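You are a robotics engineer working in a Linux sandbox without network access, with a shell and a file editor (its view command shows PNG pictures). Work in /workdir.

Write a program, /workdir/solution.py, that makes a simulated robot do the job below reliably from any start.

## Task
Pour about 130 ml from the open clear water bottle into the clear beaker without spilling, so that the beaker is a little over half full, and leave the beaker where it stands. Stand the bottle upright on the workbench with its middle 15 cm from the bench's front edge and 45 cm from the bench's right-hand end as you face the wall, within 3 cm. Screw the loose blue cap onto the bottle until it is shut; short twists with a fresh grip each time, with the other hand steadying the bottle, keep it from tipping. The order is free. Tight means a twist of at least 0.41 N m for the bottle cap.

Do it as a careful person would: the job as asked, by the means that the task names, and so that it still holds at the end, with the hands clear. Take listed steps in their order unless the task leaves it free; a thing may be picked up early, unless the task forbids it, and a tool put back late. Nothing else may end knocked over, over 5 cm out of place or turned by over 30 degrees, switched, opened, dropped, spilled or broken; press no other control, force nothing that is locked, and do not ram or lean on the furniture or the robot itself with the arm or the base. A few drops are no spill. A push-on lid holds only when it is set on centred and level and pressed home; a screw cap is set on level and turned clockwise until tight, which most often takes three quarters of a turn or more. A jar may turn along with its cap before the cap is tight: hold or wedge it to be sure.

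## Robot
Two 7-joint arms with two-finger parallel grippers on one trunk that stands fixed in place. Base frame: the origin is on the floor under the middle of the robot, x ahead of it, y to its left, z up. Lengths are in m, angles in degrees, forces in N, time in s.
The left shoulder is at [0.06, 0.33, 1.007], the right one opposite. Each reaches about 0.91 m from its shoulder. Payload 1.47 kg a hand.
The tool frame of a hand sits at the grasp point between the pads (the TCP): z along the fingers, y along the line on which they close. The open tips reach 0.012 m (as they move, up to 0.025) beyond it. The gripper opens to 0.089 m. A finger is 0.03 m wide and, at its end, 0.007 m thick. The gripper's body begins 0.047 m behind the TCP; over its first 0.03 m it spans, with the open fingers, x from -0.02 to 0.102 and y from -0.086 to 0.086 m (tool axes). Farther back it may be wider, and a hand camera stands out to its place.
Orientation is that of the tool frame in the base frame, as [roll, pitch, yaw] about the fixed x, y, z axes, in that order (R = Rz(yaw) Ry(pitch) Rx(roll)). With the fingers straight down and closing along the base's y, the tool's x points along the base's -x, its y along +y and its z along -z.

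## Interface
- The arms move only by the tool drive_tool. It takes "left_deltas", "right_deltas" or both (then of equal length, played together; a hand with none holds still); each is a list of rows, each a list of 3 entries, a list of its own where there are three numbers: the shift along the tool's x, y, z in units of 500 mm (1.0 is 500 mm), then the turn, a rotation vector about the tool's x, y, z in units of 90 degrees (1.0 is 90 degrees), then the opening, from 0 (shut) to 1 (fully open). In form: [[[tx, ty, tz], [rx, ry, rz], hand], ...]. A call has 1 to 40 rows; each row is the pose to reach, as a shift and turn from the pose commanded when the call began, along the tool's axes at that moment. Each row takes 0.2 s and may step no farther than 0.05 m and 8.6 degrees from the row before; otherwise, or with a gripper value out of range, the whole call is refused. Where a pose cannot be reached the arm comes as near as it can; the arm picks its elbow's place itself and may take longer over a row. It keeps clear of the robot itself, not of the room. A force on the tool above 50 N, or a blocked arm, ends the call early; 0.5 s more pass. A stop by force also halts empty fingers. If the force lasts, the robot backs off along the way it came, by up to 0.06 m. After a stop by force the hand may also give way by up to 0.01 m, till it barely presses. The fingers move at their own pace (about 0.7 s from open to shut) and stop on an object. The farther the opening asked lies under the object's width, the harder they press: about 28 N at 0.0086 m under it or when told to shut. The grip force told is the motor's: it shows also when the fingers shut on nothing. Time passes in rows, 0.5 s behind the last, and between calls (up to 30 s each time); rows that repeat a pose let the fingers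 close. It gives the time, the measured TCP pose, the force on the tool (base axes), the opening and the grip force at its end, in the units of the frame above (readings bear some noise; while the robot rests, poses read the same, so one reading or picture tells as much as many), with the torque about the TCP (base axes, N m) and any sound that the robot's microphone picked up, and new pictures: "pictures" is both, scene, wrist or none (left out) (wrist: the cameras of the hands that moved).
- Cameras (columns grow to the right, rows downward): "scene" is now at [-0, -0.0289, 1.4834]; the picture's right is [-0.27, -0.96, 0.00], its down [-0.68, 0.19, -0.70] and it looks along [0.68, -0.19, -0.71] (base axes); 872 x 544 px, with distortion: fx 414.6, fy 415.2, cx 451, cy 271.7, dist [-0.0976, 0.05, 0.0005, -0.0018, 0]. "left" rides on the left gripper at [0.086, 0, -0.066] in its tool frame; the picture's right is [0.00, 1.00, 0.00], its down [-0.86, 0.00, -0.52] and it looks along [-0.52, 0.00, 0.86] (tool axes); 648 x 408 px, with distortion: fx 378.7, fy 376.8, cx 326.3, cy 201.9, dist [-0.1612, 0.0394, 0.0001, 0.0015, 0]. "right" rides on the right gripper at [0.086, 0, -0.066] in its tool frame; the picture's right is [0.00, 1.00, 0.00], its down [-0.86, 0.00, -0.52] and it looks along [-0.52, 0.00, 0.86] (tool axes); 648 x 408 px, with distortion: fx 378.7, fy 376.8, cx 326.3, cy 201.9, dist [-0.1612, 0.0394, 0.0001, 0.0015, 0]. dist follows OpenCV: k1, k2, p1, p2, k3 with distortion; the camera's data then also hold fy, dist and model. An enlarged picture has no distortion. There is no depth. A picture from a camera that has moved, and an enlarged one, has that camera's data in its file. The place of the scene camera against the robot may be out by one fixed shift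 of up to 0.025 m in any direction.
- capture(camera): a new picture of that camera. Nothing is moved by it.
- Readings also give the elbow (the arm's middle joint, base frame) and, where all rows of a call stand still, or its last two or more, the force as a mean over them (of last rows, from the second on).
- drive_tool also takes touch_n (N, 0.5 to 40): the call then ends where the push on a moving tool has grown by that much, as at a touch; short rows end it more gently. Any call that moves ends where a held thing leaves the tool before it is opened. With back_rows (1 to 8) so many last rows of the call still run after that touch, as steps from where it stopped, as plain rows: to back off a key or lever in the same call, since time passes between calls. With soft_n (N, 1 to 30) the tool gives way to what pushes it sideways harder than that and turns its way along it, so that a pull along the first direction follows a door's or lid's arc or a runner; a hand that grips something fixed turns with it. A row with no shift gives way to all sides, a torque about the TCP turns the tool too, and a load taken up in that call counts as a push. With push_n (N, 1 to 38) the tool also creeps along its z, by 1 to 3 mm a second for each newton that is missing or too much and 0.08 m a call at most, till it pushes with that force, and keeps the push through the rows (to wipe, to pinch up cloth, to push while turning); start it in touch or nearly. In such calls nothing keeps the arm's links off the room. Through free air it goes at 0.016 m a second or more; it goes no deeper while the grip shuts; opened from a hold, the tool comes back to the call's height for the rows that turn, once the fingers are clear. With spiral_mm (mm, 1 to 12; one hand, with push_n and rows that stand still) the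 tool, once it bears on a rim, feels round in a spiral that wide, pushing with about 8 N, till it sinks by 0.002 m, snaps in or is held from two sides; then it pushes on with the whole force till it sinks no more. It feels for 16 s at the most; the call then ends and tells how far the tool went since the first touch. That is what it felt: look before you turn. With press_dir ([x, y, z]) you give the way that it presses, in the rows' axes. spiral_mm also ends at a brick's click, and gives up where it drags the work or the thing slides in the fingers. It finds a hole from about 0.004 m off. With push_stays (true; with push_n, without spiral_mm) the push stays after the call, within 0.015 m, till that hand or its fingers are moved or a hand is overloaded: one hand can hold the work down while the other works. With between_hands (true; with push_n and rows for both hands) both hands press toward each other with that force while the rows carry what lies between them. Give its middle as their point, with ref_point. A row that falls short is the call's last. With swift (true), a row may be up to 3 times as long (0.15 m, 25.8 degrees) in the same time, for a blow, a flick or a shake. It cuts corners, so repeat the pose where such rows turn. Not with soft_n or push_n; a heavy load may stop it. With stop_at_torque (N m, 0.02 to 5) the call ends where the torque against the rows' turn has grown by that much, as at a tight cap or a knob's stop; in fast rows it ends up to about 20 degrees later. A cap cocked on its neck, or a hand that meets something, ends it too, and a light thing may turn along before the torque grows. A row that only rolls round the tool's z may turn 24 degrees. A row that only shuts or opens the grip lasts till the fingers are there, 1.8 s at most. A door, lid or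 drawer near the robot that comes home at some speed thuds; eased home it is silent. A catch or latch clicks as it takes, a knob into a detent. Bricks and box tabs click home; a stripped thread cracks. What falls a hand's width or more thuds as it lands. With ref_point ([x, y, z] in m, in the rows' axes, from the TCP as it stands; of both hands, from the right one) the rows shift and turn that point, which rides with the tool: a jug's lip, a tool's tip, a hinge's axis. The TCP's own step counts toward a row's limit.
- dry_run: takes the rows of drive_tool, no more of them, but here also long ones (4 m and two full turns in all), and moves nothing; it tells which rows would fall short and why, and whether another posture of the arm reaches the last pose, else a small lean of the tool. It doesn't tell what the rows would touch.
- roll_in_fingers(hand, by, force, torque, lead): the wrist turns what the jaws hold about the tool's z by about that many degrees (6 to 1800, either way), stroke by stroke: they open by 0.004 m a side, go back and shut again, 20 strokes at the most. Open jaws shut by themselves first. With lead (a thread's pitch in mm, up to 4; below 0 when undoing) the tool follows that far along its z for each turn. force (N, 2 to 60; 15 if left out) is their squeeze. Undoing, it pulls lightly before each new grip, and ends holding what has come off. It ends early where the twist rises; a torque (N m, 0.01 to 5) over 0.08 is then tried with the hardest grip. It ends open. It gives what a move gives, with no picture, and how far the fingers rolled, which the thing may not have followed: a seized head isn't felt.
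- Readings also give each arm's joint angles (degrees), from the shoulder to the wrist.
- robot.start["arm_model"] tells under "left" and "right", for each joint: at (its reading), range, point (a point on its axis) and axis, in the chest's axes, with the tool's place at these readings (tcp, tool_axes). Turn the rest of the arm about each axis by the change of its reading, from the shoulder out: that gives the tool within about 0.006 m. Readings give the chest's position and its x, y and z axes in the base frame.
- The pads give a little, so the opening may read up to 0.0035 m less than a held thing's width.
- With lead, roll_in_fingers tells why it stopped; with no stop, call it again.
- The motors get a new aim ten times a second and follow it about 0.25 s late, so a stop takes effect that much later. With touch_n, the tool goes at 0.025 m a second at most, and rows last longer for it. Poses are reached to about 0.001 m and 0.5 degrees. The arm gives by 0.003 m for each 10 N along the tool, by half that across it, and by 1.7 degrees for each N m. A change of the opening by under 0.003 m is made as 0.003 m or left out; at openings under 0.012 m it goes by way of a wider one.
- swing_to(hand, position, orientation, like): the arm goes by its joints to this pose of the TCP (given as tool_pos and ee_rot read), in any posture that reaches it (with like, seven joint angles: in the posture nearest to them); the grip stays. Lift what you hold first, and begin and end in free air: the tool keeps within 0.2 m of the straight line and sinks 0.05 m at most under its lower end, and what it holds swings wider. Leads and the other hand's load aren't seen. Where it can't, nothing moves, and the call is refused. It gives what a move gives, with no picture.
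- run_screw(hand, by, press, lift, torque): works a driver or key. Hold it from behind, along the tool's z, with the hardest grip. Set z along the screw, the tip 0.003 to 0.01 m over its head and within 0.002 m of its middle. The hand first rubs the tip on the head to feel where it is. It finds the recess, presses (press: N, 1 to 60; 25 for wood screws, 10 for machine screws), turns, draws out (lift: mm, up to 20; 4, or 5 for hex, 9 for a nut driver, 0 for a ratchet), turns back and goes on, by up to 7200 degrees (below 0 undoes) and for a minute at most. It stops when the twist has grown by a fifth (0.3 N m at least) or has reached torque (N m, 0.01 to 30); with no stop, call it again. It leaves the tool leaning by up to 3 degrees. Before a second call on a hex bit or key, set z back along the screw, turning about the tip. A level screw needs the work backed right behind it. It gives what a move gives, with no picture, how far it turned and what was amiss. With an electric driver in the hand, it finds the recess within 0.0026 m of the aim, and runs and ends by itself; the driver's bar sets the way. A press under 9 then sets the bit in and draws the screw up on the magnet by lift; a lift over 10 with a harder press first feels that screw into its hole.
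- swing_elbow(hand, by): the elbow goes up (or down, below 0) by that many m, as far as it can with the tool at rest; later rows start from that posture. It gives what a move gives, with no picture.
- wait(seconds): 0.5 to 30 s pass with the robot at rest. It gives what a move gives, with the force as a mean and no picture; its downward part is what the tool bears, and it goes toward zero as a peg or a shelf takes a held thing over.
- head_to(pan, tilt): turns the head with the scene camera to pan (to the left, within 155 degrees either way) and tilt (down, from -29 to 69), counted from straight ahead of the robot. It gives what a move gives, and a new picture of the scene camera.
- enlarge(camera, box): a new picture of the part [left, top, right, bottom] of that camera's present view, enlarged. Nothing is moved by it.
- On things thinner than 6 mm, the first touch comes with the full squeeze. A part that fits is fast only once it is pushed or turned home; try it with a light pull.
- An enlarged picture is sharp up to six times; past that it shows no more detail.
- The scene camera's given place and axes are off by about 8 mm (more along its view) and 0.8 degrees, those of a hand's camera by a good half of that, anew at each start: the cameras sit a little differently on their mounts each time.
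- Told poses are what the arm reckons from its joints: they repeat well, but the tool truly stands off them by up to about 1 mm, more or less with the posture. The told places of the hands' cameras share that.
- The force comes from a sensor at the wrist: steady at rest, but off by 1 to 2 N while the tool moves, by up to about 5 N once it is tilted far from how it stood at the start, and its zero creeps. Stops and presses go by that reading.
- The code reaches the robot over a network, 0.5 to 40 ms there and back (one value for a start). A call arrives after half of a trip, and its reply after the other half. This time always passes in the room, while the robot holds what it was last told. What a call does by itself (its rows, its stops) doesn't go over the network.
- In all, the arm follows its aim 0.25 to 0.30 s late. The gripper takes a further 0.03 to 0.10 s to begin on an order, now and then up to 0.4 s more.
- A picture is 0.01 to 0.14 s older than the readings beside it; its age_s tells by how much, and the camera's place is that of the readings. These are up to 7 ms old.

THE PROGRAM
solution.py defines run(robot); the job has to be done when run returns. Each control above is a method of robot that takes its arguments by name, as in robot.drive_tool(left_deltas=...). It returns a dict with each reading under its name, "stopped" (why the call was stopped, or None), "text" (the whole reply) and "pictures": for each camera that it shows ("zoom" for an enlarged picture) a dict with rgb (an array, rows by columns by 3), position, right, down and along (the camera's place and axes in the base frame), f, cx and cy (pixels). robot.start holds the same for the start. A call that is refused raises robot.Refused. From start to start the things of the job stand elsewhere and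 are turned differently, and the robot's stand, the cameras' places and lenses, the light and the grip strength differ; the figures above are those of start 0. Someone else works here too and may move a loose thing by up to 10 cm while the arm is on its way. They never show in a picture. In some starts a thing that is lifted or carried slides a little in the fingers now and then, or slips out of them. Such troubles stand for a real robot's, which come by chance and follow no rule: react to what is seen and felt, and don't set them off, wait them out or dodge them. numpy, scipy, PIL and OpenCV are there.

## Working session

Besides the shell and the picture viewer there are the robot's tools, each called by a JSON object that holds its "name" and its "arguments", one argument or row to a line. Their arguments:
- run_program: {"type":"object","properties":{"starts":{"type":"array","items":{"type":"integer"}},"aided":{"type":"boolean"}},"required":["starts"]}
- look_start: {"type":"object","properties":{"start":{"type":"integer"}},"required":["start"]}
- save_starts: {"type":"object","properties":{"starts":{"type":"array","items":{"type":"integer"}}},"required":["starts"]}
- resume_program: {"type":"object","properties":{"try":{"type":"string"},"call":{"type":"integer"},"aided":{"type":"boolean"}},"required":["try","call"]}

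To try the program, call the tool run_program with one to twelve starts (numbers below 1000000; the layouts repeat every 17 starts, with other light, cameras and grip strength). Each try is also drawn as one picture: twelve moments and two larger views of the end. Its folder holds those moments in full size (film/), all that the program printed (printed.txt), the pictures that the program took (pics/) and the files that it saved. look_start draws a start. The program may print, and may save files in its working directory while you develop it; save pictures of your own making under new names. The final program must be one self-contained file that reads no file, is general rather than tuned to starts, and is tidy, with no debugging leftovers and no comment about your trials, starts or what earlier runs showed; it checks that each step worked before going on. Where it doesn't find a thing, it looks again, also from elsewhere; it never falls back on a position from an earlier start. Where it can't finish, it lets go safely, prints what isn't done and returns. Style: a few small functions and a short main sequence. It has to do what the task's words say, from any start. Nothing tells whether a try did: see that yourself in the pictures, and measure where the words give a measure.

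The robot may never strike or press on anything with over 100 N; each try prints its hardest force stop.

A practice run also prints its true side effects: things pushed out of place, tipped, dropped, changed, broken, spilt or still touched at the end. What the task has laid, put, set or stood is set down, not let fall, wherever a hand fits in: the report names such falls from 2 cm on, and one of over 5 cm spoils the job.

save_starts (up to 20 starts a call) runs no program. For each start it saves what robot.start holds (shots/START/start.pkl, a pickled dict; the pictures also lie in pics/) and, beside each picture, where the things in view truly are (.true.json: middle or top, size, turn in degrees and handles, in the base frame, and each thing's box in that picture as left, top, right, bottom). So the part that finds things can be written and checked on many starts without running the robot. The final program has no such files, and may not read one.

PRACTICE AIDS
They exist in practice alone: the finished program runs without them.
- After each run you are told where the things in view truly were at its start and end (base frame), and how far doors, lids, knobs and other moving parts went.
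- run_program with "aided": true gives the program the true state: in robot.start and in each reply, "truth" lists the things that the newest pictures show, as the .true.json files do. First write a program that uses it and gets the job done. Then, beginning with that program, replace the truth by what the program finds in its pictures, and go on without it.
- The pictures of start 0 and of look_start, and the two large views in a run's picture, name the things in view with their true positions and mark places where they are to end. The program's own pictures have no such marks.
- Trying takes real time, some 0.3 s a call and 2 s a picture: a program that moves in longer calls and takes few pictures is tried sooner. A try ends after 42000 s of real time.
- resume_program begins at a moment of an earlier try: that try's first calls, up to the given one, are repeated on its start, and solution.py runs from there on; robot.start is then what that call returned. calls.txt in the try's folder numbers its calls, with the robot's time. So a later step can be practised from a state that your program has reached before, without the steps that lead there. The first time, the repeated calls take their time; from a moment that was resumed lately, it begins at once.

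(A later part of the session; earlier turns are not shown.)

View /workdir/view/sc0.png

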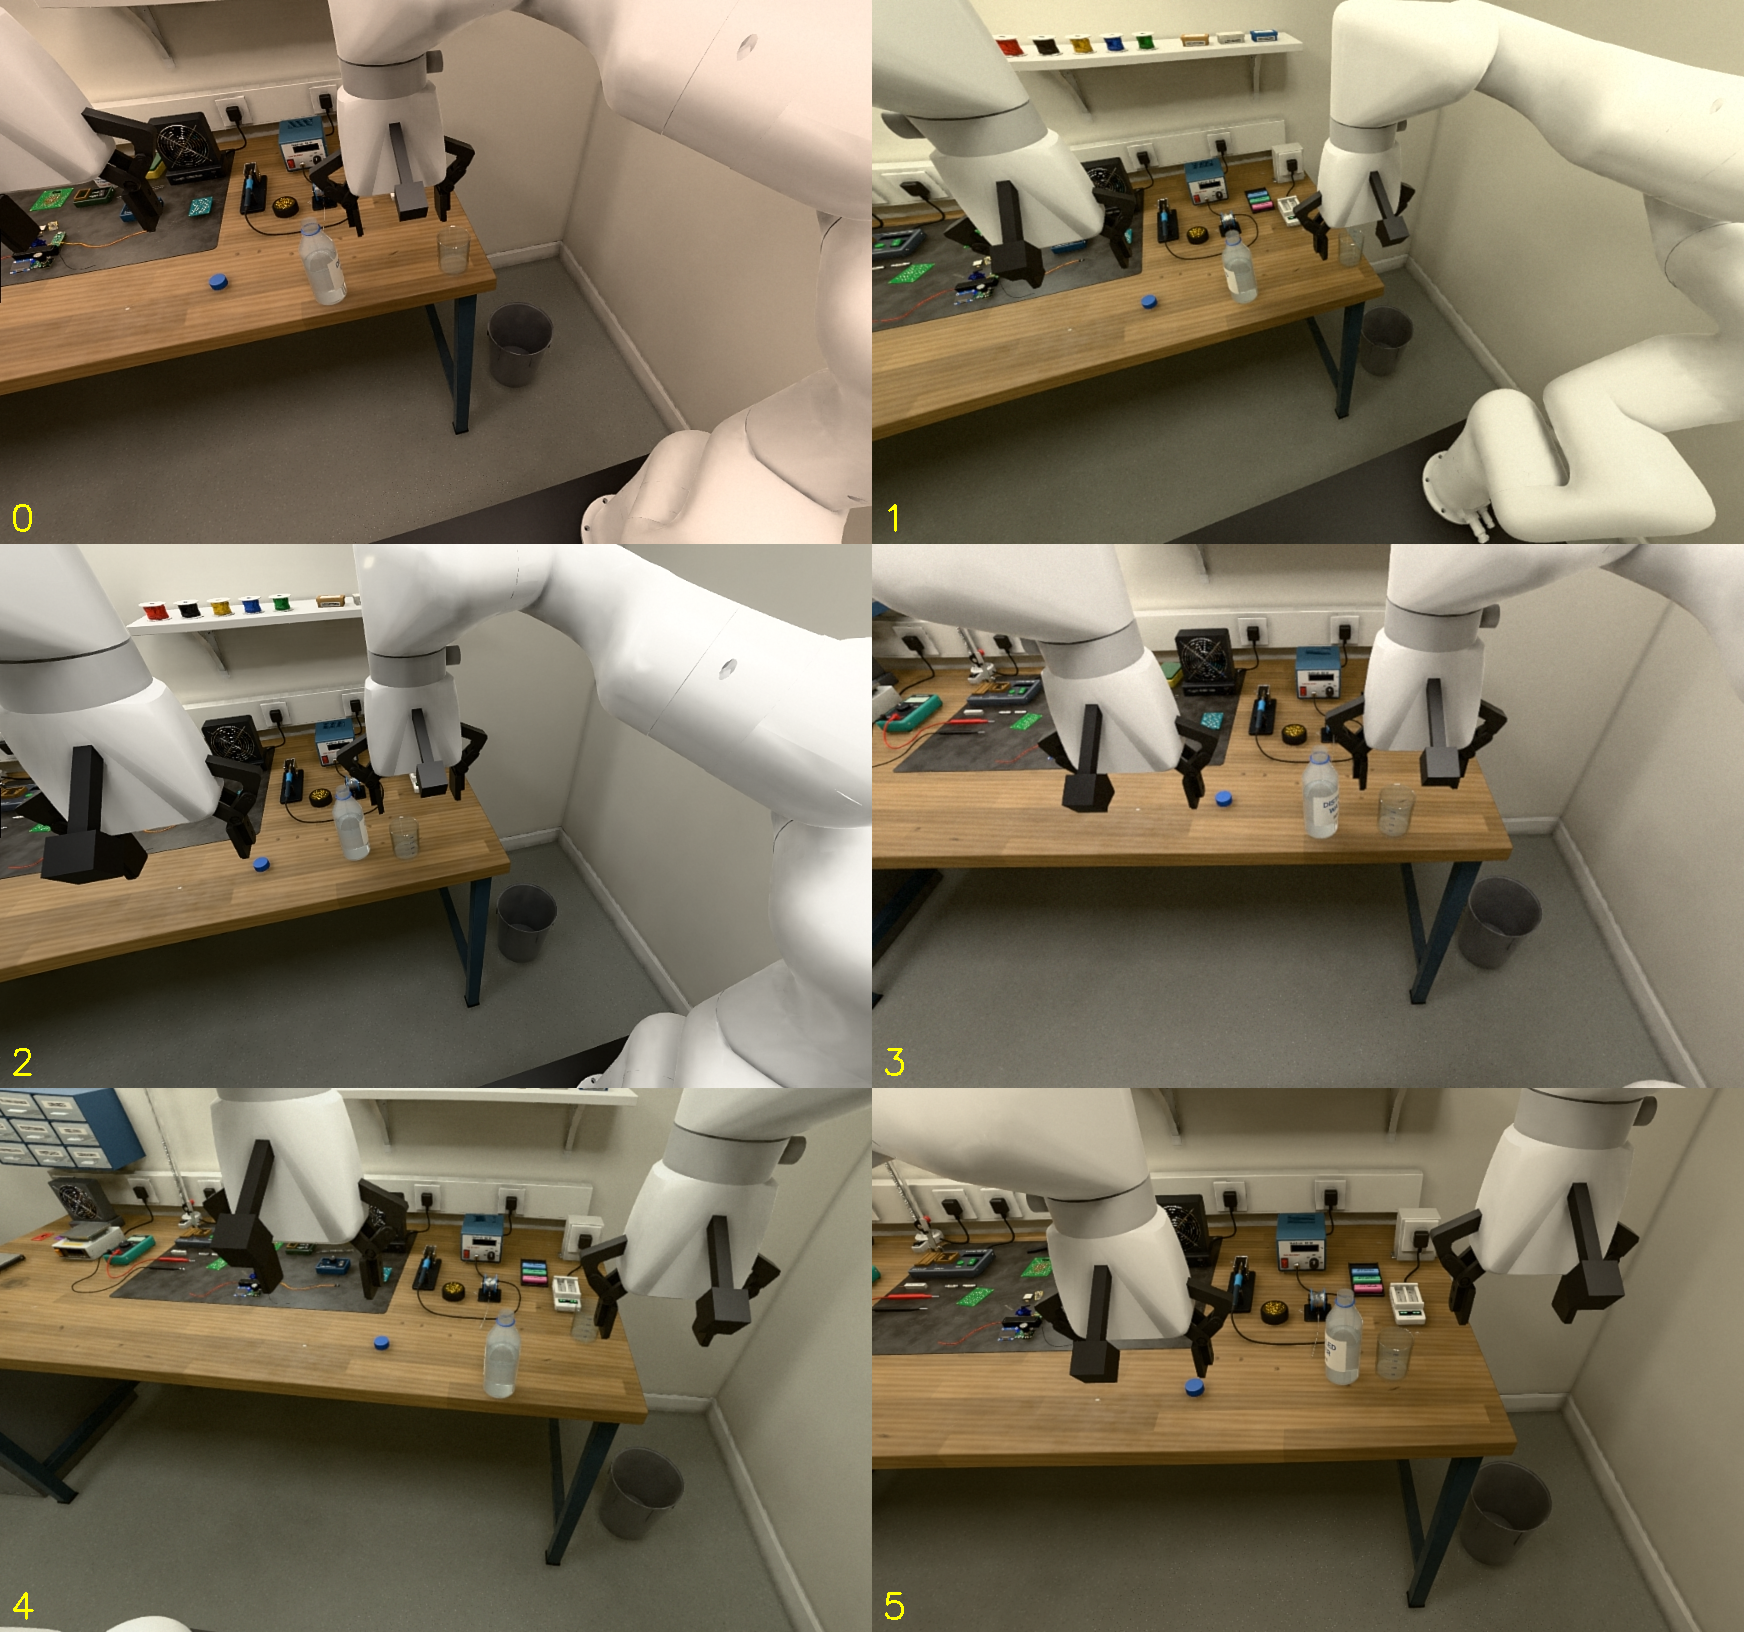

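View /workdir/view/sc1.png

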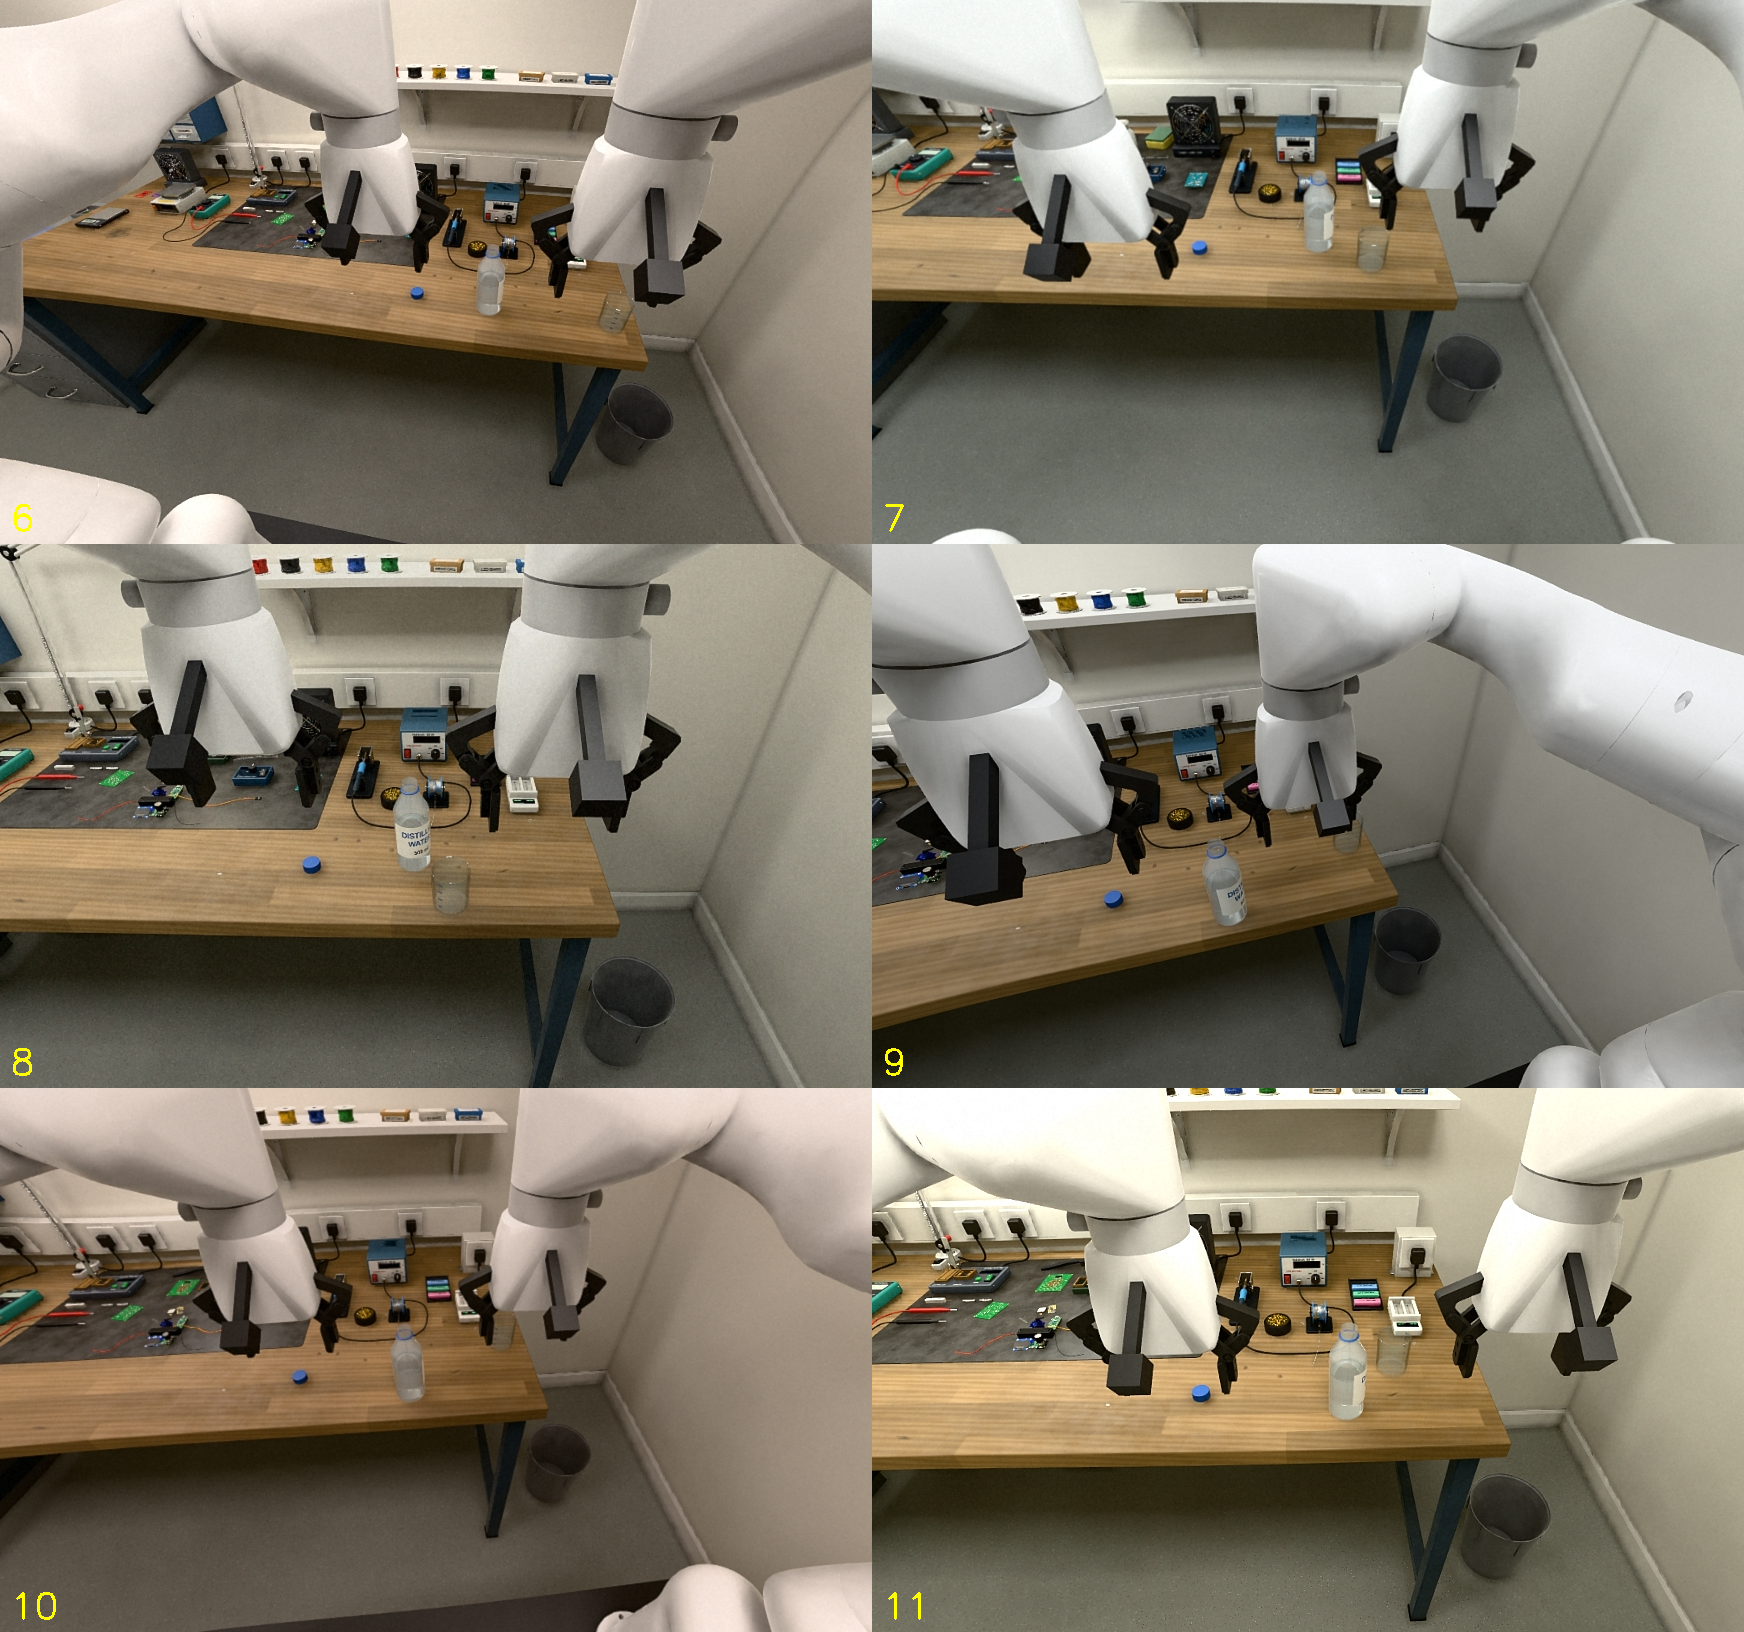

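```bash
cd /workdir; cat > dev/kin.py <<'EOF'
import numpy as np, pickle
from scipy.spatial.transform import Rotation as Rot
from scipy.optimize import least_squares
class Arm:
    def __init__(s, start, hand):
        m=start['arm_model'][hand]
        s.at=np.array(m['at']); s.rng=np.array(m['range'])
        c=np.array(start['chest position']); A=np.array(start['chest axes']).T
        s.pt=np.array(m['point'])@A.T+c; s.ax=np.array(m['axis'])@A.T
        s.ax/=np.linalg.norm(s.ax,axis=1)[:,None]
        s.tcp=A@np.array(m['tcp'])+c; s.R0=Rot.from_matrix(A@np.array(m['tool_axes']).T).as_matrix()
    def fk(s,q):
        R=np.eye(3); t=np.zeros(3); pts=[];axs=[]
        for i in range(7):
            pts.append(R@s.pt[i]+t); axs.append(R@s.ax[i])
            Ri=Rot.from_rotvec(s.ax[i]*np.radians(q[i]-s.at[i])).as_matrix()
            t=R@(s.pt[i]-Ri@s.pt[i])+t; R=R@Ri
        return R@s.tcp+t, R@s.R0, np.array(pts), np.array(axs)
    def ik(s,p,R,q0,w=1e-3):
        def f(q):
            pp,RR,_,_=s.fk(q)
            return np.r_[(pp-p)*100,Rot.from_matrix(RR@R.T).as_rotvec()*30,w*(q-q0)]
        r=least_squares(f,np.clip(q0,s.rng[:,0]+3,s.rng[:,1]-3),bounds=(s.rng[:,0]+2,s.rng[:,1]-2))
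        return r.x,np.linalg.norm(r.fun[:6])
def side(yaw,pitch=0,roll=0):
    B=np.array([[0,0,1],[0,-1,0],[1,0,0.]])
    return Rot.from_euler('z',yaw,degrees=True).as_matrix()@Rot.from_euler('y',pitch,degrees=True).as_matrix()@B@Rot.from_euler('z',roll,degrees=True).as_matrix()
EOF
cd dev; python3 -c "
from kin import *
np.set_printoptions(precision=3,suppress=True,linewidth=200)
s=pickle.load(open('../shots/0/start.pkl','rb'))
a=Arm(s,'right')
print(a.fk(np.zeros(7)))
print(Arm(s,'left').fk(np.zeros(7)))
rng=np.random.default_rng(0)
for p,yaw in [((0.6,0.0,0.94),20),((0.77,0.0,0.94),10)]:
  print(p,yaw)
  out=[]
  for k in range(60):
    q0=rng.uniform(a.rng[:,0],a.rng[:,1]); q0[0]=rng.uniform(-90,90); q0[1]=abs(q0[1])
    q,e=a.ik(np.array(p),side(yaw),q0)
    if e<0.05:
        _,_,pts,_=a.fk(q); out.append(np.r_[q,pts[3],pts[5]])
  out=np.array(out); out=out[out[:,9]>1.0]; print(out[np.argsort(out[:,4])].round(2)[::2])
"
```

```text
(array([-0.041, -0.33 ,  1.889]), array([[-1., -0.,  0.],
       [ 0., -1.,  0.],
       [ 0.,  0.,  1.]]), array([[ 0.06 , -0.33 ,  1.007],
       [ 0.06 , -0.33 ,  1.007],
       [ 0.06 , -0.33 ,  1.3  ],
       [ 0.113, -0.33 ,  1.3  ],
       [ 0.035, -0.33 ,  1.643],
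       [ 0.035, -0.33 ,  1.643],
       [-0.041, -0.33 ,  1.74 ]]), array([[ 0.,  0.,  1.],
       [ 0.,  1.,  0.],
       [ 0., -0.,  1.],
       [ 0.,  1., -0.],
       [ 0.,  0.,  1.],
       [-0.,  1., -0.],
       [ 0.,  0.,  1.]]))
(array([-0.041,  0.33 ,  1.889]), array([[-1., -0., -0.],
       [ 0., -1., -0.],
       [-0., -0.,  1.]]), array([[ 0.06 ,  0.33 ,  1.007],
       [ 0.06 ,  0.33 ,  1.007],
       [ 0.06 ,  0.33 ,  1.3  ],
       [ 0.113,  0.33 ,  1.3  ],
       [ 0.035,  0.33 ,  1.643],
       [ 0.035,  0.33 ,  1.643],
       [-0.041,  0.33 ,  1.74 ]]), array([[ 0.,  0., -1.],
       [ 0.,  1.,  0.],
       [ 0.,  0., -1.],
       [ 0.,  1., -0.],
       [ 0., -0., -1.],
       [ 0.,  1., -0.],
       [ 0.,  0., -1.]]))
(0.6, 0.0, 0.94) 20
[[ -30.61   46.9    68.12  131.69 -173.     69.62  134.55    0.28   -0.4     1.19    0.39   -0.14    0.99]
 [ -28.91   44.05   66.4   131.6  -171.94   69.23  137.13    0.28   -0.39    1.2     0.39   -0.13    1.  ]
 [  -7.18   26.02   44.43  130.68 -165.09   65.1   155.19    0.23   -0.31    1.25    0.38   -0.11    1.01]
 [  40.43   19.13   -3.69  129.47 -160.29   59.72  171.02    0.17   -0.24    1.27    0.37   -0.1     1.02]
 [  82.97   28.    -47.09  127.96 -157.04   53.24 -173.      0.12   -0.17    1.25    0.36   -0.08    1.02]
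 [ -10.76   75.96   66.92  119.73   -0.51  -86.2   -63.16    0.35   -0.34    1.06    0.34   -0.02    0.91]
 [  -7.92   70.29   61.63  119.76    2.27  -86.11  -56.16    0.35   -0.32    1.08    0.35   -0.03    0.9 ]
 [  16.43   48.81   27.55  121.05   14.53  -82.15  -23.09    0.29   -0.24    1.16    0.36   -0.06    0.87]
 [  17.99   48.2    25.63  121.15   15.    -81.86  -21.67    0.29   -0.23    1.17    0.36   -0.06    0.87]
 [  40.93   44.33   -1.77  122.6    20.16  -77.28   -3.31    0.24   -0.17    1.18    0.37   -0.08    0.86]
 [  48.97   44.85  -11.18  123.17   21.48  -75.5     2.78    0.23   -0.15    1.18    0.37   -0.09    0.86]
 [  91.65   73.99  -65.13  128.56   21.92  -59.13   55.34    0.1    -0.04    1.07    0.39   -0.14    0.9 ]
 [  69.8    51.24  -35.92  124.99   23.98  -69.73   20.9     0.18   -0.1     1.16    0.38   -0.11    0.87]
 [ -42.28   84.9    79.92  131.69  173.     69.61  101.65    0.31   -0.49    1.02    0.39   -0.15    0.96]
 [ -42.28   84.9    79.92  131.69  173.     69.61  101.64    0.31   -0.49    1.02    0.39   -0.15    0.96]]
(0.77, 0.0, 0.94) 10
[[ -17.63   66.74   63.37   94.2  -173.     59.31  120.73    0.34   -0.37    1.1     0.54   -0.11    0.98]
 [  -2.97   50.75   41.13   93.13 -163.28   55.25  138.66    0.31   -0.31    1.16    0.54   -0.09    1.  ]
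 [   8.2    45.38   26.41   92.31 -158.92   52.15  147.4     0.3    -0.27    1.18    0.53   -0.08    1.  ]
 [  21.67   42.56    9.38   91.32 -154.94   48.45  156.09    0.28   -0.24    1.19    0.53   -0.07    1.01]
 [  39.08   43.2   -12.61   89.88 -150.68   43.19  166.85    0.25   -0.19    1.19    0.53   -0.06    1.01]
 [  46.34   44.94  -22.06   89.14 -149.01   40.59  171.83    0.24   -0.17    1.18    0.53   -0.05    1.02]
 [  74.47   71.77  -68.66   82.45 -144.94   20.68 -148.68    0.18   -0.07    1.08    0.52   -0.      1.  ]
 [-150.26  -63.95 -173.     77.93   27.21  -57.47  -22.28    0.31   -0.18    1.09    0.52   -0.01    0.87]
 [  33.07   63.59    1.25   78.54   28.81  -56.2   -18.25    0.3    -0.17    1.09    0.52   -0.02    0.87]
 [-141.46  -63.67  171.97   79.56   31.15  -54.    -11.64    0.29   -0.16    1.09    0.52   -0.03    0.87]
 [  43.     64.3   -15.56   80.47   32.76  -52.07   -6.09    0.28   -0.15    1.09    0.53   -0.03    0.86]
 [  60.07   72.71  -45.95   85.12   35.62  -42.83   20.64    0.24   -0.1     1.06    0.53   -0.07    0.87]]
```

```bash
cd /workdir; cat > dev/base.py <<'EOF'
import numpy as np, pickle, os
from scipy.spatial.transform import Rotation as Rot
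np.set_printoptions(precision=4,suppress=True,linewidth=200)
def rz(a): return Rot.from_euler('z',a,degrees=True).as_matrix()
def ry(a): return Rot.from_euler('y',a,degrees=True).as_matrix()
def side(yaw,pitch=0,roll=0):
    return rz(yaw)@ry(pitch)@np.array([[0,0,1],[0,-1,0],[1,0,0.]])@rz(roll)
def down(yaw=0,lean=0):
    return rz(yaw)@ry(-lean)@np.diag([-1.,1,-1])
def rpy(R): return Rot.from_matrix(R).as_euler('xyz',degrees=True).tolist()
class Rig:
    def __init__(s,robot):
        s.robot=robot; s.r=dict(robot.start); s.open={h:min(1,s.r[h+'_grip_width']/0.0887) for h in('left','right')}; s.n=0
    def call(s,name,**k):
        r=getattr(s.robot,name)(**k); s.r.update(r); return r
    def pose(s,h):
        return np.array(s.r[h+'_tool_pos']),Rot.from_euler('xyz',s.r[h+'_ee_rot'],degrees=True).as_matrix()
    def rows(s,h,poses,op=None,**k):
        if op is not None: s.open[h]=op
        p0,R0=s.pose(h)
        rows=[[(R0.T@(p-p0)/0.5).tolist(),(Rot.from_matrix(R0.T@R).as_rotvec(degrees=True)/90).tolist(),float(s.open[h])] for p,R in poses]
        return s.call('drive_tool',**{h+'_deltas':rows},**k)
    def move(s,h,p=None,R=None,op=None,step=0.03,turn=6,**k):
        for _ in range(4):
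            p0,R0=s.pose(h); p=p0 if p is None else np.array(p,float); R=R0 if R is None else R
            w=Rot.from_matrix(R0.T@R).as_rotvec()
            n=max(2,int(np.ceil(1.4*max(np.linalg.norm(p-p0)/step,np.degrees(np.linalg.norm(w))/turn))))
            u=np.arange(1,n+1)/n; u=u-0.4*np.sin(2*np.pi*u)/(2*np.pi)
            r=s.rows(h,[(p0+t*(p-p0),R0@Rot.from_rotvec(t*w).as_matrix()) for t in u[:40]],op,**k)
            if n<=40 or r['stopped']: break
        return r
    def grip(s,h,op):
        return s.rows(h,[s.pose(h)]*2,op)
    def show(s,tag,h):
        r=s.r; print(tag,'t',r['time'],r[h+'_tool_pos'],r[h+'_ee_rot'],'q',r[h+'_joint angles'],'F',r[h+'_ft_force'],'T',r[h+'_wrist_torque'],'g',r[h+'_grip_width'],r[h+'_grip_force'],r['stopped'])
    def keep(s,tag,pic):
        s.n+=1
        d=dict(pic); d['r']={k:v for k,v in s.r.items() if k not in('pictures',)}
        pickle.dump(d,open(f'{s.n:03d}_{tag}.pkl','wb')); return pic
    def shot(s,cam,tag=''):
        return s.keep(cam+tag,s.call('capture',camera=cam)['pictures'][cam])
    def zoom(s,cam,box,tag=''):
        return s.keep(cam+'z'+tag,s.call('enlarge',camera=cam,box=[int(b) for b in box])['pictures']['zoom'])
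def project(c,P):
    d=np.asarray(P,float)-c['position']; z=d@c['along']; x=d@c['right']/z; y=d@c['down']/z
    if c.get('dist') is not None:
        k1,k2,p1,p2,k3=c['dist']; r2=x*x+y*y; g=1+r2*(k1+r2*(k2+r2*k3))
        x,y=x*g+2*p1*x*y+p2*(r2+2*x*x),y*g+p1*(r2+2*y*y)+2*p2*x*y
    return np.stack([c['cx']+c['f']*x,c['cy']+c.get('fy',c['f'])*y],-1)
def truth(r):
    t=r['truth']; t=t['things'] if isinstance(t,dict) else t
    return {o['name']:o for o in t}
EOF
cat dev/base.py > solution.py; cat >> solution.py <<'EOF'
def run(robot):
    g=Rig(robot); print(robot.start['truth']); T=truth(robot.start)
    b=np.array(T['water bottle']['centre']); k=np.array(T['beaker']['centre'])
    r=g.move('left',[0.35,0.40,1.2],down(0)); print(r['text']); print(r.keys())
    r=g.call('swing_to',hand='right',position=[0.42,-0.35,1.12],orientation=rpy(side(0)),like=[-30,30,45,130,-165,65,150]); g.show('swing','right')
    r=g.call('head_to',pan=-4,tilt=42); c=g.keep('scene',r['pictures']['scene']); print(r['text'])
    for P,w in((b,70),(k,45),([0.69,0.28,0.858],45)):
        u,v=project(c,P); z=g.zoom('scene',[u-w,v-w,u+w,v+w]); print({a:(x.shape if a=='rgb' else x) for a,x in z.items()})
    print(g.r['truth'])
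    z=g.zoom('scene',[300,180,700,400]); print({a:(x.shape if a=='rgb' else x) for a,x in z.items()})
    g.shot('right')
    R=side(10); a=R[:,2]; P=np.array([b[0],b[1],0.85+0.09])
    g.move('right',P-0.12*a+[0,0,0.05],R); g.show('pre','right'); g.shot('right')
    g.move('right',P-0.07*a,R); g.show('pre2','right'); g.shot('right')
    g.move('right',P,R,step=0.015); g.show('at','right'); g.shot('right')
    for i in range(3): r=g.call('wait',seconds=2); g.show('w','right')
    print(r['text'])
    r=g.grip('right',0.6); g.show('grip','right'); g.shot('right'); g.shot('scene')
    g.move('right',P+[0,0,0.05],R,step=0.015); g.show('lift','right')
    for i in range(5): r=g.call('wait',seconds=2); g.show('w','right')
    for i in range(4): r=g.call('wait',seconds=15); g.show('w','right')
    c=g.shot('scene'); u,v=project(c,P+[0,0,0.05]); g.zoom('scene',[u-100,v-80,u+100,v+80])
    for roll in (-20,-40,-55,0):
        g.move('right',P+[0,0,0.07],side(10,0,roll)); g.show('roll','right')
        for i in range(2): r=g.call('wait',seconds=2); g.show('w','right')
        if roll==-55: g.zoom('scene',[u-100,v-80,u+100,v+80]); g.shot('right')
    g.move('right',P+[0,0,0.01],R)
    r=g.move('right',P-[0,0,0.005],R,step=0.003,touch_n=4); g.show('down','right'); print(r['text'])
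    g.grip('right',1); g.move('right',P-0.1*a,R); g.show('out','right')
EOF
```

```text
(no output)
```

{"name": "run_program", "arguments": {
  "starts": [0],
  "aided": true
}}

```text
start 0: the program ran to its end; ended at 136 s after 50 calls; force stops 0; side effects: none; picture: runs/002_start0/film.png
truly, at the start (base frame, m): water bottle middle [0.599, 0.051, 0.944], turned 29.0 degrees; beaker middle [0.607, -0.21, 0.893], turned 145.0 degrees; workbench middle [0.95, 0.7, 0.425], turned -90.0 degrees
truly, at the end (base frame, m): water bottle middle [0.597, 0.05, 0.944], turned 25.0 degrees; beaker middle [0.607, -0.21, 0.893], turned 145.0 degrees; workbench middle [0.95, 0.7, 0.425], turned -90.0 degrees; bottle cap middle [0.69, 0.28, 0.858], turned -90.0 degrees; solder wire middle [0.888, 0.048, 0.876]; iron cord middle [0.902, 0.068, 0.857]; solder spool middle [0.92, 0.045, 0.888], turned to -0.0 degrees (shut 0.0, open 360.0); solder reel stand middle [0.92, 0.045, 0.874], turned -90.0 degrees; brass tip cleaner middle [0.91, 0.14, 0.863], turned -90.0 degrees
truly, parts that move: solder spool turns from 0 (shut) to 360 (open) degrees: -0 at the start, -0 to -0 on the way, -0 at the end; left bay's plus spring slides from 0 (shut) to 2 (open) mm: -0 at the start, -0 to -0 on the way, -0 at the end; right bay's plus spring slides from 0 (shut) to 2 (open) mm: -0 at the start, -0 to -0 on the way, -0 at the end
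.2, -3.2] T [0.1, 0.03, 0.0] g 0.0611 22.1 None
roll t 117.4 [0.599, 0.051, 1.0098] [89.6, -35.1, 100.1] q [55.5, 17.5, -11.1, 119.3, -135.1, 54.3, 98.7] F [0.2, 0.1, -3.2] T [0.12, 0.05, 0.02] g 0.0611 22.7 None
w t 119.9 [0.599, 0.0509, 1.0099] [89.8, -34.9, 100.0] q [55.5, 17.4, -11.1, 119.2, -135.0, 54.0, 98.4] F [0.1, 0.2, -3.2] T [0.12, 0.05, 0.01] g 0.0611 23.0 None
w t 122.4 [0.599, 0.051, 1.0099] [89.8, -34.9, 100.0] q [55.5, 17.4, -11.1, 119.2, -135.0, 54.0, 98.4] F [0.2, 0.2, -3.3] T [0.12, 0.03, 0.01] g 0.0611 22.7 None
roll t 125.7 [0.5995, 0.0513, 1.0108] [-128.3, -89.9, -41.8] q [49.2, 17.0, -4.5, 119.3, -135.4, 54.7, 152.1] F [0.0, 0.0, -2.7] T [-0.02, 0.07, 0.02] g 0.0611 22.8 None
w t 128.2 [0.5993, 0.0514, 1.0097] [-112.9, -89.8, -57.2] q [49.2, 17.1, -4.4, 119.3, -135.4, 54.8, 152.3] F [0.1, 0.1, -3.3] T [-0.02, 0.0, 0.01] g 0.0611 22.2 None
w t 130.7 [0.5993, 0.0513, 1.0097] [-113.2, -89.8, -56.9] q [49.2, 17.1, -4.4, 119.3, -135.4, 54.8, 152.3] F [0.1, 0.1, -3.2] T [-0.03, 0.01, 0.01] g 0.0611 21.7 None
down t 133.3 [0.6024, 0.051, 0.962] [-21.3, -89.3, -148.8] q [51.2, 23.5, -6.2, 119.3, -137.7, 59.8, 158.2] F [0.8, 0.4, -1.3] T [-0.02, -0.06, 0.02] g 0.0611 22.4 stopped in row 5 (right hand): the force on the tool changed by as much as was asked; the commanded pose now lies on the row's line, as far along as the tool got
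time: 133.3
left_tool_pos: [0.3501, 0.4, 1.1996]
left_ee_rot: [-180.0, 0.1, -179.9]
left_ft_force: [0.2, -0.1, -0.2]
left_wrist_torque: [0.02, 0.03, 0.0]
left_grip_width: 0.0887
left_grip_force: 0.1
left_joint angles: [74.7, -52.5, -37.4, 101.0, -34.0, 120.1, -148.9]
left_elbow: [0.036, 0.538, 1.2179]
right_tool_pos: [0.6024, 0.051, 0.962]
right_ee_rot: [-21.3, -89.3, -148.8]
right_ft_force: [0.8, 0.4, -1.3]
right_wrist_torque: [-0.02, -0.06, 0.02]
right_grip_width: 0.0611
right_grip_force: 22.4
right_joint angles: [51.2, 23.5, -6.2, 119.3, -137.7, 59.8, 158.2]
right_elbow: [0.168, -0.2049, 1.255]
right joints allow a turn about the tool's z of: [20.0, -360.0]
chest position: [0.0003, -0.0002, 1.0071]
chest axes: [[1.0, 0.0, 0.0], [0.0, 1.0, 0.0], [0.0, 0.0, 1.0]]
head pan, tilt: [-4.1, 42.0]
stopped in row 5 (right hand): the force on the tool changed by as much as was asked; the commanded pose now lies on the row's line, as far along as the tool got
out t 136.0 [0.5008, 0.0324, 0.9405] [-29.4, -90.0, -140.2] q [56.4, 14.7, -1.3, 137.1, -131.5, 70.1, 159.4] F [0.1, 0.1, 0.2] T [-0.02, 0.03, 0.01] g 0.0887 0.1 None
```

```bash
cd /workdir/runs/002_start0; ls . pics | head -70; grep -E "^(w|swing|pre|pre2|at|grip|lift|roll) t" printed.txt | cut -c1-230; grep -E "position'" printed.txt | cut -c1-400; head -1 printed.txt | cut -c1-900; grep dict_keys printed.txt
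```

```text
.:
001_scene.pkl
002_scenez.pkl
003_scenez.pkl
004_scenez.pkl
005_scenez.pkl
006_right.pkl
007_right.pkl
008_right.pkl
009_right.pkl
010_right.pkl
011_scene.pkl
012_scene.pkl
013_scenez.pkl
014_scenez.pkl
015_right.pkl
calls.txt
film
film.png
pics
printed.txt
solution.py

pics:
000_left.json
000_left.png
000_right.json
000_right.png
000_scene.json
000_scene.png
004_scene.json
004_scene.png
005_zoom.json
005_zoom.png
006_zoom.json
006_zoom.png
007_zoom.json
007_zoom.png
008_zoom.json
008_zoom.png
009_right.json
009_right.png
011_right.json
011_right.png
014_right.json
014_right.png
016_right.json
016_right.png
022_right.json
022_right.png
023_scene.json
023_scene.png
040_scene.json
040_scene.png
041_zoom.json
041_zoom.png
054_zoom.json
054_zoom.png
055_right.json
055_right.png
swing t 8.7 [0.4201, -0.3501, 1.1197] [-143.5, -90.0, -36.6] q [19.5, -70.1, -33.3, 166.4, -155.9, 14.8, 125.3] F [0.0, 0.1, 0.0] T [-0.02, 0.01, 0.0] g 0.0887 0.1 None
pre t 14.3 [0.4797, 0.0309, 0.99] [139.1, -90.0, 50.6] q [58.3, 5.1, -1.0, 140.0, -127.1, 67.2, 153.0] F [0.0, 0.1, 0.0] T [-0.02, 0.01, 0.01] g 0.0887 0.1 None
pre2 t 15.7 [0.5308, 0.0387, 0.9396] [105.2, -90.0, 84.9] q [54.8, 18.1, -2.9, 132.1, -134.0, 67.6, 159.8] F [0.1, 0.1, -0.1] T [-0.02, 0.0, 0.01] g 0.0887 0.1 None
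at t 17.8 [0.5983, 0.051, 0.9407] [11.2, -90.0, 179.3] q [50.0, 25.4, -4.6, 119.9, -138.6, 61.2, 159.5] F [0.1, 0.1, 0.0] T [-0.02, 0.0, 0.01] g 0.0887 0.0 None
w t 20.3 [0.598, 0.0512, 0.9409] [41.7, -90.0, 148.7] q [50.0, 25.4, -4.6, 119.9, -138.6, 61.3, 159.5] F [0.0, 0.1, 0.1] T [-0.02, 0.01, 0.01] g 0.0887 0.2 None
w t 22.8 [0.598, 0.0512, 0.9409] [41.9, -90.0, 148.5] q [50.0, 25.4, -4.6, 119.9, -138.6, 61.3, 159.5] F [0.1, 0.2, 0.1] T [-0.03, 0.01, -0.01] g 0.0887 0.0 None
w t 25.3 [0.598, 0.0512, 0.9409] [-139.7, -90.0, -29.9] q [50.0, 25.4, -4.6, 119.9, -138.6, 61.3, 159.5] F [0.0, 0.0, 0.0] T [-0.02, 0.01, 0.01] g 0.0887 0.1 None
grip t 26.6 [0.5979, 0.0511, 0.9411] [-59.5, -90.0, -110.4] q [50.1, 25.4, -4.6, 120.0, -138.6, 61.3, 159.5] F [-0.2, 0.0, 0.4] T [-0.05, -0.05, -0.01] g 0.062 23.8 None
lift t 28.2 [0.5999, 0.051, 0.9895] [-154.8, -90.0, -14.8] q [49.2, 19.3, -4.4, 119.7, -137.2, 56.5, 154.7] F [0.0, 0.0, -3.5] T [-0.01, -0.01, 0.02] g 0.0617 23.4 None
w t 30.7 [0.5998, 0.0512, 0.9892] [-155.9, -90.0, -13.7] q [49.2, 19.4, -4.4, 119.7, -137.2, 56.5, 154.8] F [0.0, 0.2, -3.4] T [-0.01, -0.01, -0.01] g 0.0617 23.1 None
w t 33.2 [0.5998, 0.0511, 0.9892] [-156.0, -90.0, -13.6] q [49.2, 19.4, -4.4, 119.7, -137.2, 56.5, 154.8] F [0.0, 0.2, -3.4] T [-0.01, 0.0, 0.0] g 0.0617 23.3 None
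w t 35.7 [0.5998, 0.0511, 0.9892] [23.6, -90.0, 166.8] q [49.2, 19.4, -4.4, 119.7, -137.2, 56.5, 154.8] F [0.0, 0.2, -3.3] T [-0.01, 0.01, -0.01] g 0.0617 23.4 None
w t 38.2 [0.5998, 0.0511, 0.9892] [23.9, -90.0, 166.5] q [49.2, 19.4, -4.4, 119.7, -137.2, 56.5, 154.8] F [0.0, 0.2, -3.4] T [-0.01, 0.0, -0.01] g 0.0617 23.3 None
w t 40.7 [0.5998, 0.0511, 0.9892] [-157.3, -90.0, -12.3] q [49.2, 19.4, -4.4, 119.7, -137.2, 56.5, 154.8] F [0.1, 0.2, -3.4] T [-0.01, 0.0, 0.0] g 0.0617 23.4 None
w t 56.2 [0.5998, 0.0512, 0.9892] [-154.9, -90.0, -14.7] q [49.2, 19.4, -4.4, 119.7, -137.2, 56.5, 154.8] F [0.1, 0.2, -3.3] T [-0.01, 0.0, 0.0] g 0.0617 23.3 None
w t 71.7 [0.5999, 0.0511, 0.9892] [24.3, -90.0, 166.2] q [49.2, 19.4, -4.4, 119.7, -137.2, 56.5, 154.8] F [0.1, 0.2, -3.3] T [-0.01, 0.01, 0.0] g 0.0617 23.6 None
w t 87.2 [0.5998, 0.0511, 0.9892] [24.5, -90.0, 166.0] q [49.2, 19.4, -4.4, 119.7, -137.2, 56.5, 154.8] F [0.1, 0.1, -3.3] T [-0.02, 0.01, 0.01] g 0.0617 23.8 None
w t 102.7 [0.5998, 0.0511, 0.9892] [23.0, -90.0, 167.4] q [49.2, 19.4, -4.4, 119.7, -137.2, 56.5, 154.8] F [0.1, 0.1, -3.3] T [-0.01, 0.0, 0.01] g 0.0617 22.5 None
roll t 104.3 [0.5989, 0.0511, 1.0103] [89.7, -70.1, 100.2] q [50.6, 17.1, -5.9, 119.4, -135.5, 54.8, 132.6] F [0.1, 0.3, -3.3] T [0.04, 0.02, -0.02] g 0.0617 22.9 None
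w t 106.8 [0.5988, 0.0509, 1.0101] [89.8, -70.2, 100.1] q [50.6, 17.1, -5.9, 119.4, -135.5, 54.8, 132.7] F [0.1, 0.3, -3.3] T [0.04, 0.02, -0.02] g 0.0617 22.9 None
w t 109.3 [0.5988, 0.051, 1.0101] [89.8, -70.2, 100.1] q [50.6, 17.1, -5.9, 119.4, -135.5, 54.8, 132.7] F [0.0, 0.3, -3.3] T [0.04, 0.01, -0.02] g 0.0617 23.5 None
roll t 111.0 [0.5988, 0.0511, 1.0099] [90.2, -49.9, 99.7] q [54.5, 17.2, -10.1, 119.2, -134.9, 53.8, 112.9] F [0.2, 0.3, -3.5] T [0.09, 0.02, -0.03] g 0.0617 23.5 None
w t 113.5 [0.5988, 0.0511, 1.01] [90.3, -49.8, 99.7] q [54.5, 17.2, -10.1, 119.2, -134.8, 53.7, 112.8] F [0.1, 0.3, -3.2] T [0.09, 0.04, -0.01] g 0.0611 22.6 None
w t 116.0 [0.5988, 0.0511, 1.01] [90.3, -49.8, 99.7] q [54.5, 17.2, -10.1, 119.2, -134.8, 53.7, 112.8] F [0.2, 0.2, -3.2] T [0.1, 0.03, 0.0] g 0.0611 22.1 None
roll t 117.4 [0.599, 0.051, 1.0098] [89.6, -35.1, 100.1] q [55.5, 17.5, -11.1, 119.3, -135.1, 54.3, 98.7] F [0.2, 0.1, -3.2] T [0.12, 0.05, 0.02] g 0.0611 22.7 None
w t 119.9 [0.599, 0.0509, 1.0099] [89.8, -34.9, 100.0] q [55.5, 17.4, -11.1, 119.2, -135.0, 54.0, 98.4] F [0.1, 0.2, -3.2] T [0.12, 0.05, 0.01] g 0.0611 23.0 None
w t 122.4 [0.599, 0.051, 1.0099] [89.8, -34.9, 100.0] q [55.5, 17.4, -11.1, 119.2, -135.0, 54.0, 98.4] F [0.2, 0.2, -3.3] T [0.12, 0.03, 0.01] g 0.0611 22.7 None
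roll t 125.7 [0.5995, 0.0513, 1.0108] [-128.3, -89.9, -41.8] q [49.2, 17.0, -4.5, 119.3, -135.4, 54.7, 152.1] F [0.0, 0.0, -2.7] T [-0.02, 0.07, 0.02] g 0.0611 22.8 None
w t 128.2 [0.5993, 0.0514, 1.0097] [-112.9, -89.8, -57.2] q [49.2, 17.1, -4.4, 119.3, -135.4, 54.8, 152.3] F [0.1, 0.1, -3.3] T [-0.02, 0.0, 0.01] g 0.0611 22.2 None
w t 130.7 [0.5993, 0.0513, 1.0097] [-113.2, -89.8, -56.9] q [49.2, 17.1, -4.4, 119.3, -135.4, 54.8, 152.3] F [0.1, 0.1, -3.2] T [-0.03, 0.01, 0.01] g 0.0611 21.7 None
dict_keys(['stopped', 'text', 'time', 'left_tool_pos', 'left_ee_rot', 'left_ft_force', 'left_wrist_torque', 'left_grip_width', 'left_grip_force', 'left_joint angles', 'left_elbow', 'right_tool_pos', 'right_ee_rot', 'right_ft_force', 'right_wrist_torque', 'right_grip_width', 'right_grip_force', 'right_joint angles', 'right_elbow', "left joints allow a turn about the tool's z of", 'chest position', 
{'position': array([ 0.0077, -0.0078,  1.4896]), 'right': array([-0.0709, -0.9975,  0.    ]), 'down': array([-0.6672,  0.0474, -0.7434]), 'along': array([ 0.7415, -0.0527, -0.6689]), 'f': 1600.6, 'cx': 642.8, 'cy': 247.8, 'age_s': 0.03, 'rgb': (545, 872, 3)}
{'position': array([ 0.0077, -0.0078,  1.4896]), 'right': array([-0.0709, -0.9975,  0.    ]), 'down': array([-0.6672,  0.0474, -0.7434]), 'along': array([ 0.7415, -0.0527, -0.6689]), 'f': 2488.2, 'cx': -24.6, 'cy': 173.5, 'age_s': 0.05, 'rgb': (545, 872, 3)}
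{'position': array([ 0.0077, -0.0078,  1.4896]), 'right': array([-0.0709, -0.9975,  0.    ]), 'down': array([-0.6672,  0.0474, -0.7434]), 'along': array([ 0.7415, -0.0527, -0.6689]), 'f': 2467.1, 'cx': 1347.2, 'cy': 198.1, 'age_s': 0.027, 'rgb': (545, 872, 3)}
{'position': array([ 0.0077, -0.0078,  1.4896]), 'right': array([-0.0709, -0.9975,  0.    ]), 'down': array([-0.6672,  0.0474, -0.7434]), 'along': array([ 0.7415, -0.0527, -0.6689]), 'f': 875.4, 'cx': 324.5, 'cy': 232.3, 'age_s': 0.047, 'rgb': (545, 872, 3)}
[{'name': 'water bottle', 'centre': [0.599, 0.051, 0.944], 'size': [0.066, 0.066, 0.188], 'yaw': 29.0, 'tilt': 0, 'foot_top_z': [0.85, 1.038]}, {'name': 'beaker', 'centre': [0.607, -0.21, 0.893], 'size': [0.068, 0.066, 0.085], 'yaw': 145.0, 'tilt': 0, 'foot_top_z': [0.85, 0.935]}, {'name': 'workbench', 'centre': [0.95, 0.7, 0.425], 'size': [1.98, 0.8, 0.85], 'yaw': -90.0, 'tilt': 0, 'foot_top_z': [0.0, 0.85]}]
dict_keys(['stopped', 'text', 'time', 'left_tool_pos', 'left_ee_rot', 'left_ft_force', 'left_wrist_torque', 'left_grip_width', 'left_grip_force', 'left_joint angles', 'left_elbow', 'right_tool_pos', 'right_ee_rot', 'right_ft_force', 'right_wrist_torque', 'right_grip_width', 'right_grip_force', 'right_joint angles', 'right_elbow', "left joints allow a turn about the tool's z of", 'chest position', 'chest axes', 'head pan, tilt', 'truth', 'pictures'])
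```

View /workdir/runs/002_start0/film.png

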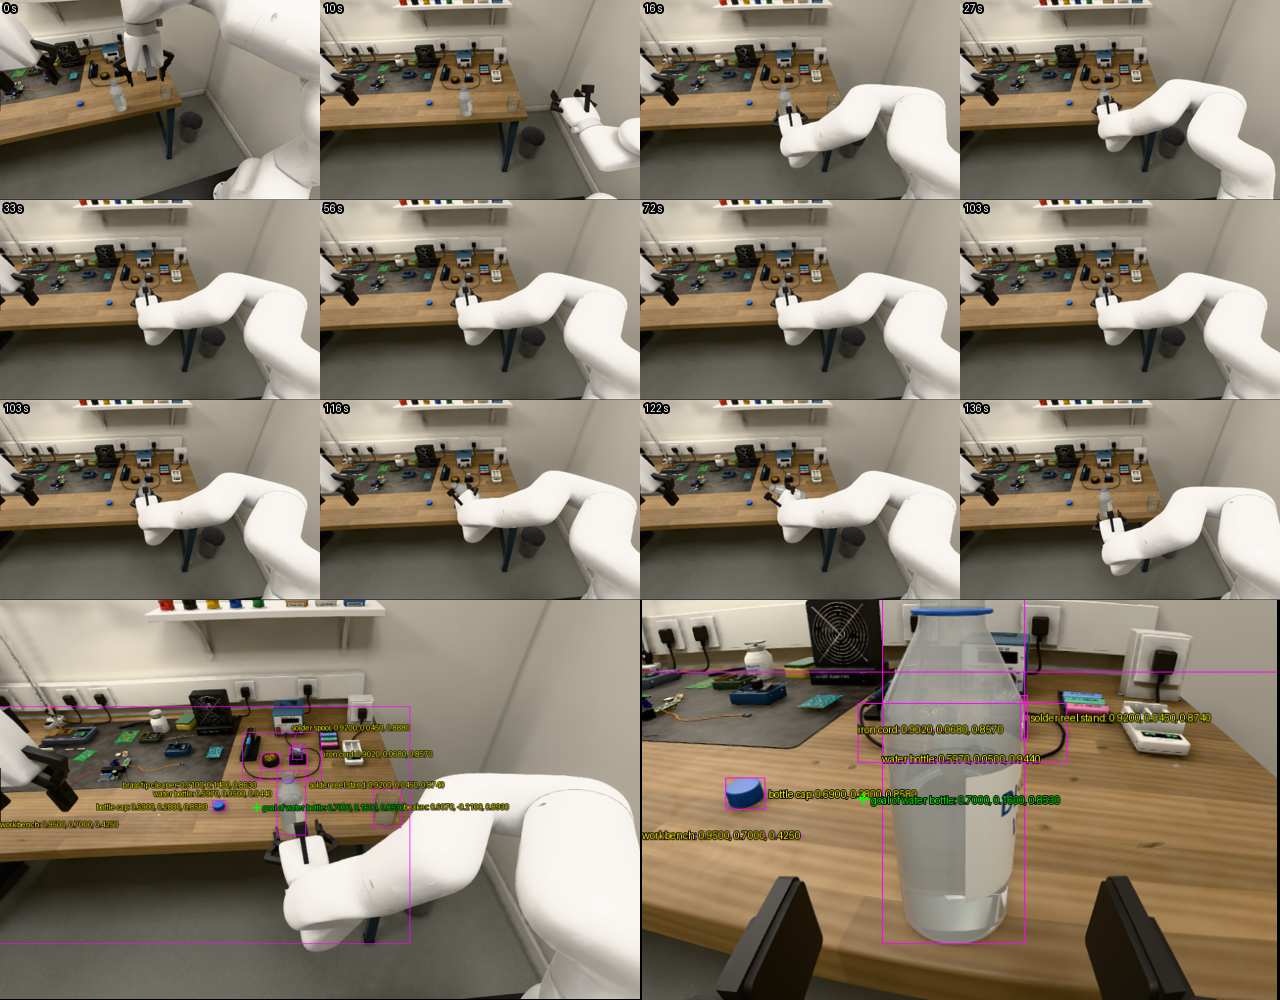

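```bash
cd /workdir/runs/002_start0/pics; python3 -c "
import cv2,numpy as np
L=lambda n:cv2.imread(n+'.png')
cv2.imwrite('/workdir/view/a.png',np.vstack([np.hstack([L('005_zoom')[:,200:700],L('006_zoom')[:,200:700],L('007_zoom')[:,200:500]]),np.hstack([L('022_right'),L('055_right'),np.zeros((408,4,3),np.uint8)]),np.hstack([L('011_right'),L('014_right'),np.zeros((408,4,3),np.uint8)])]))
"
```

```text
(no output)
```

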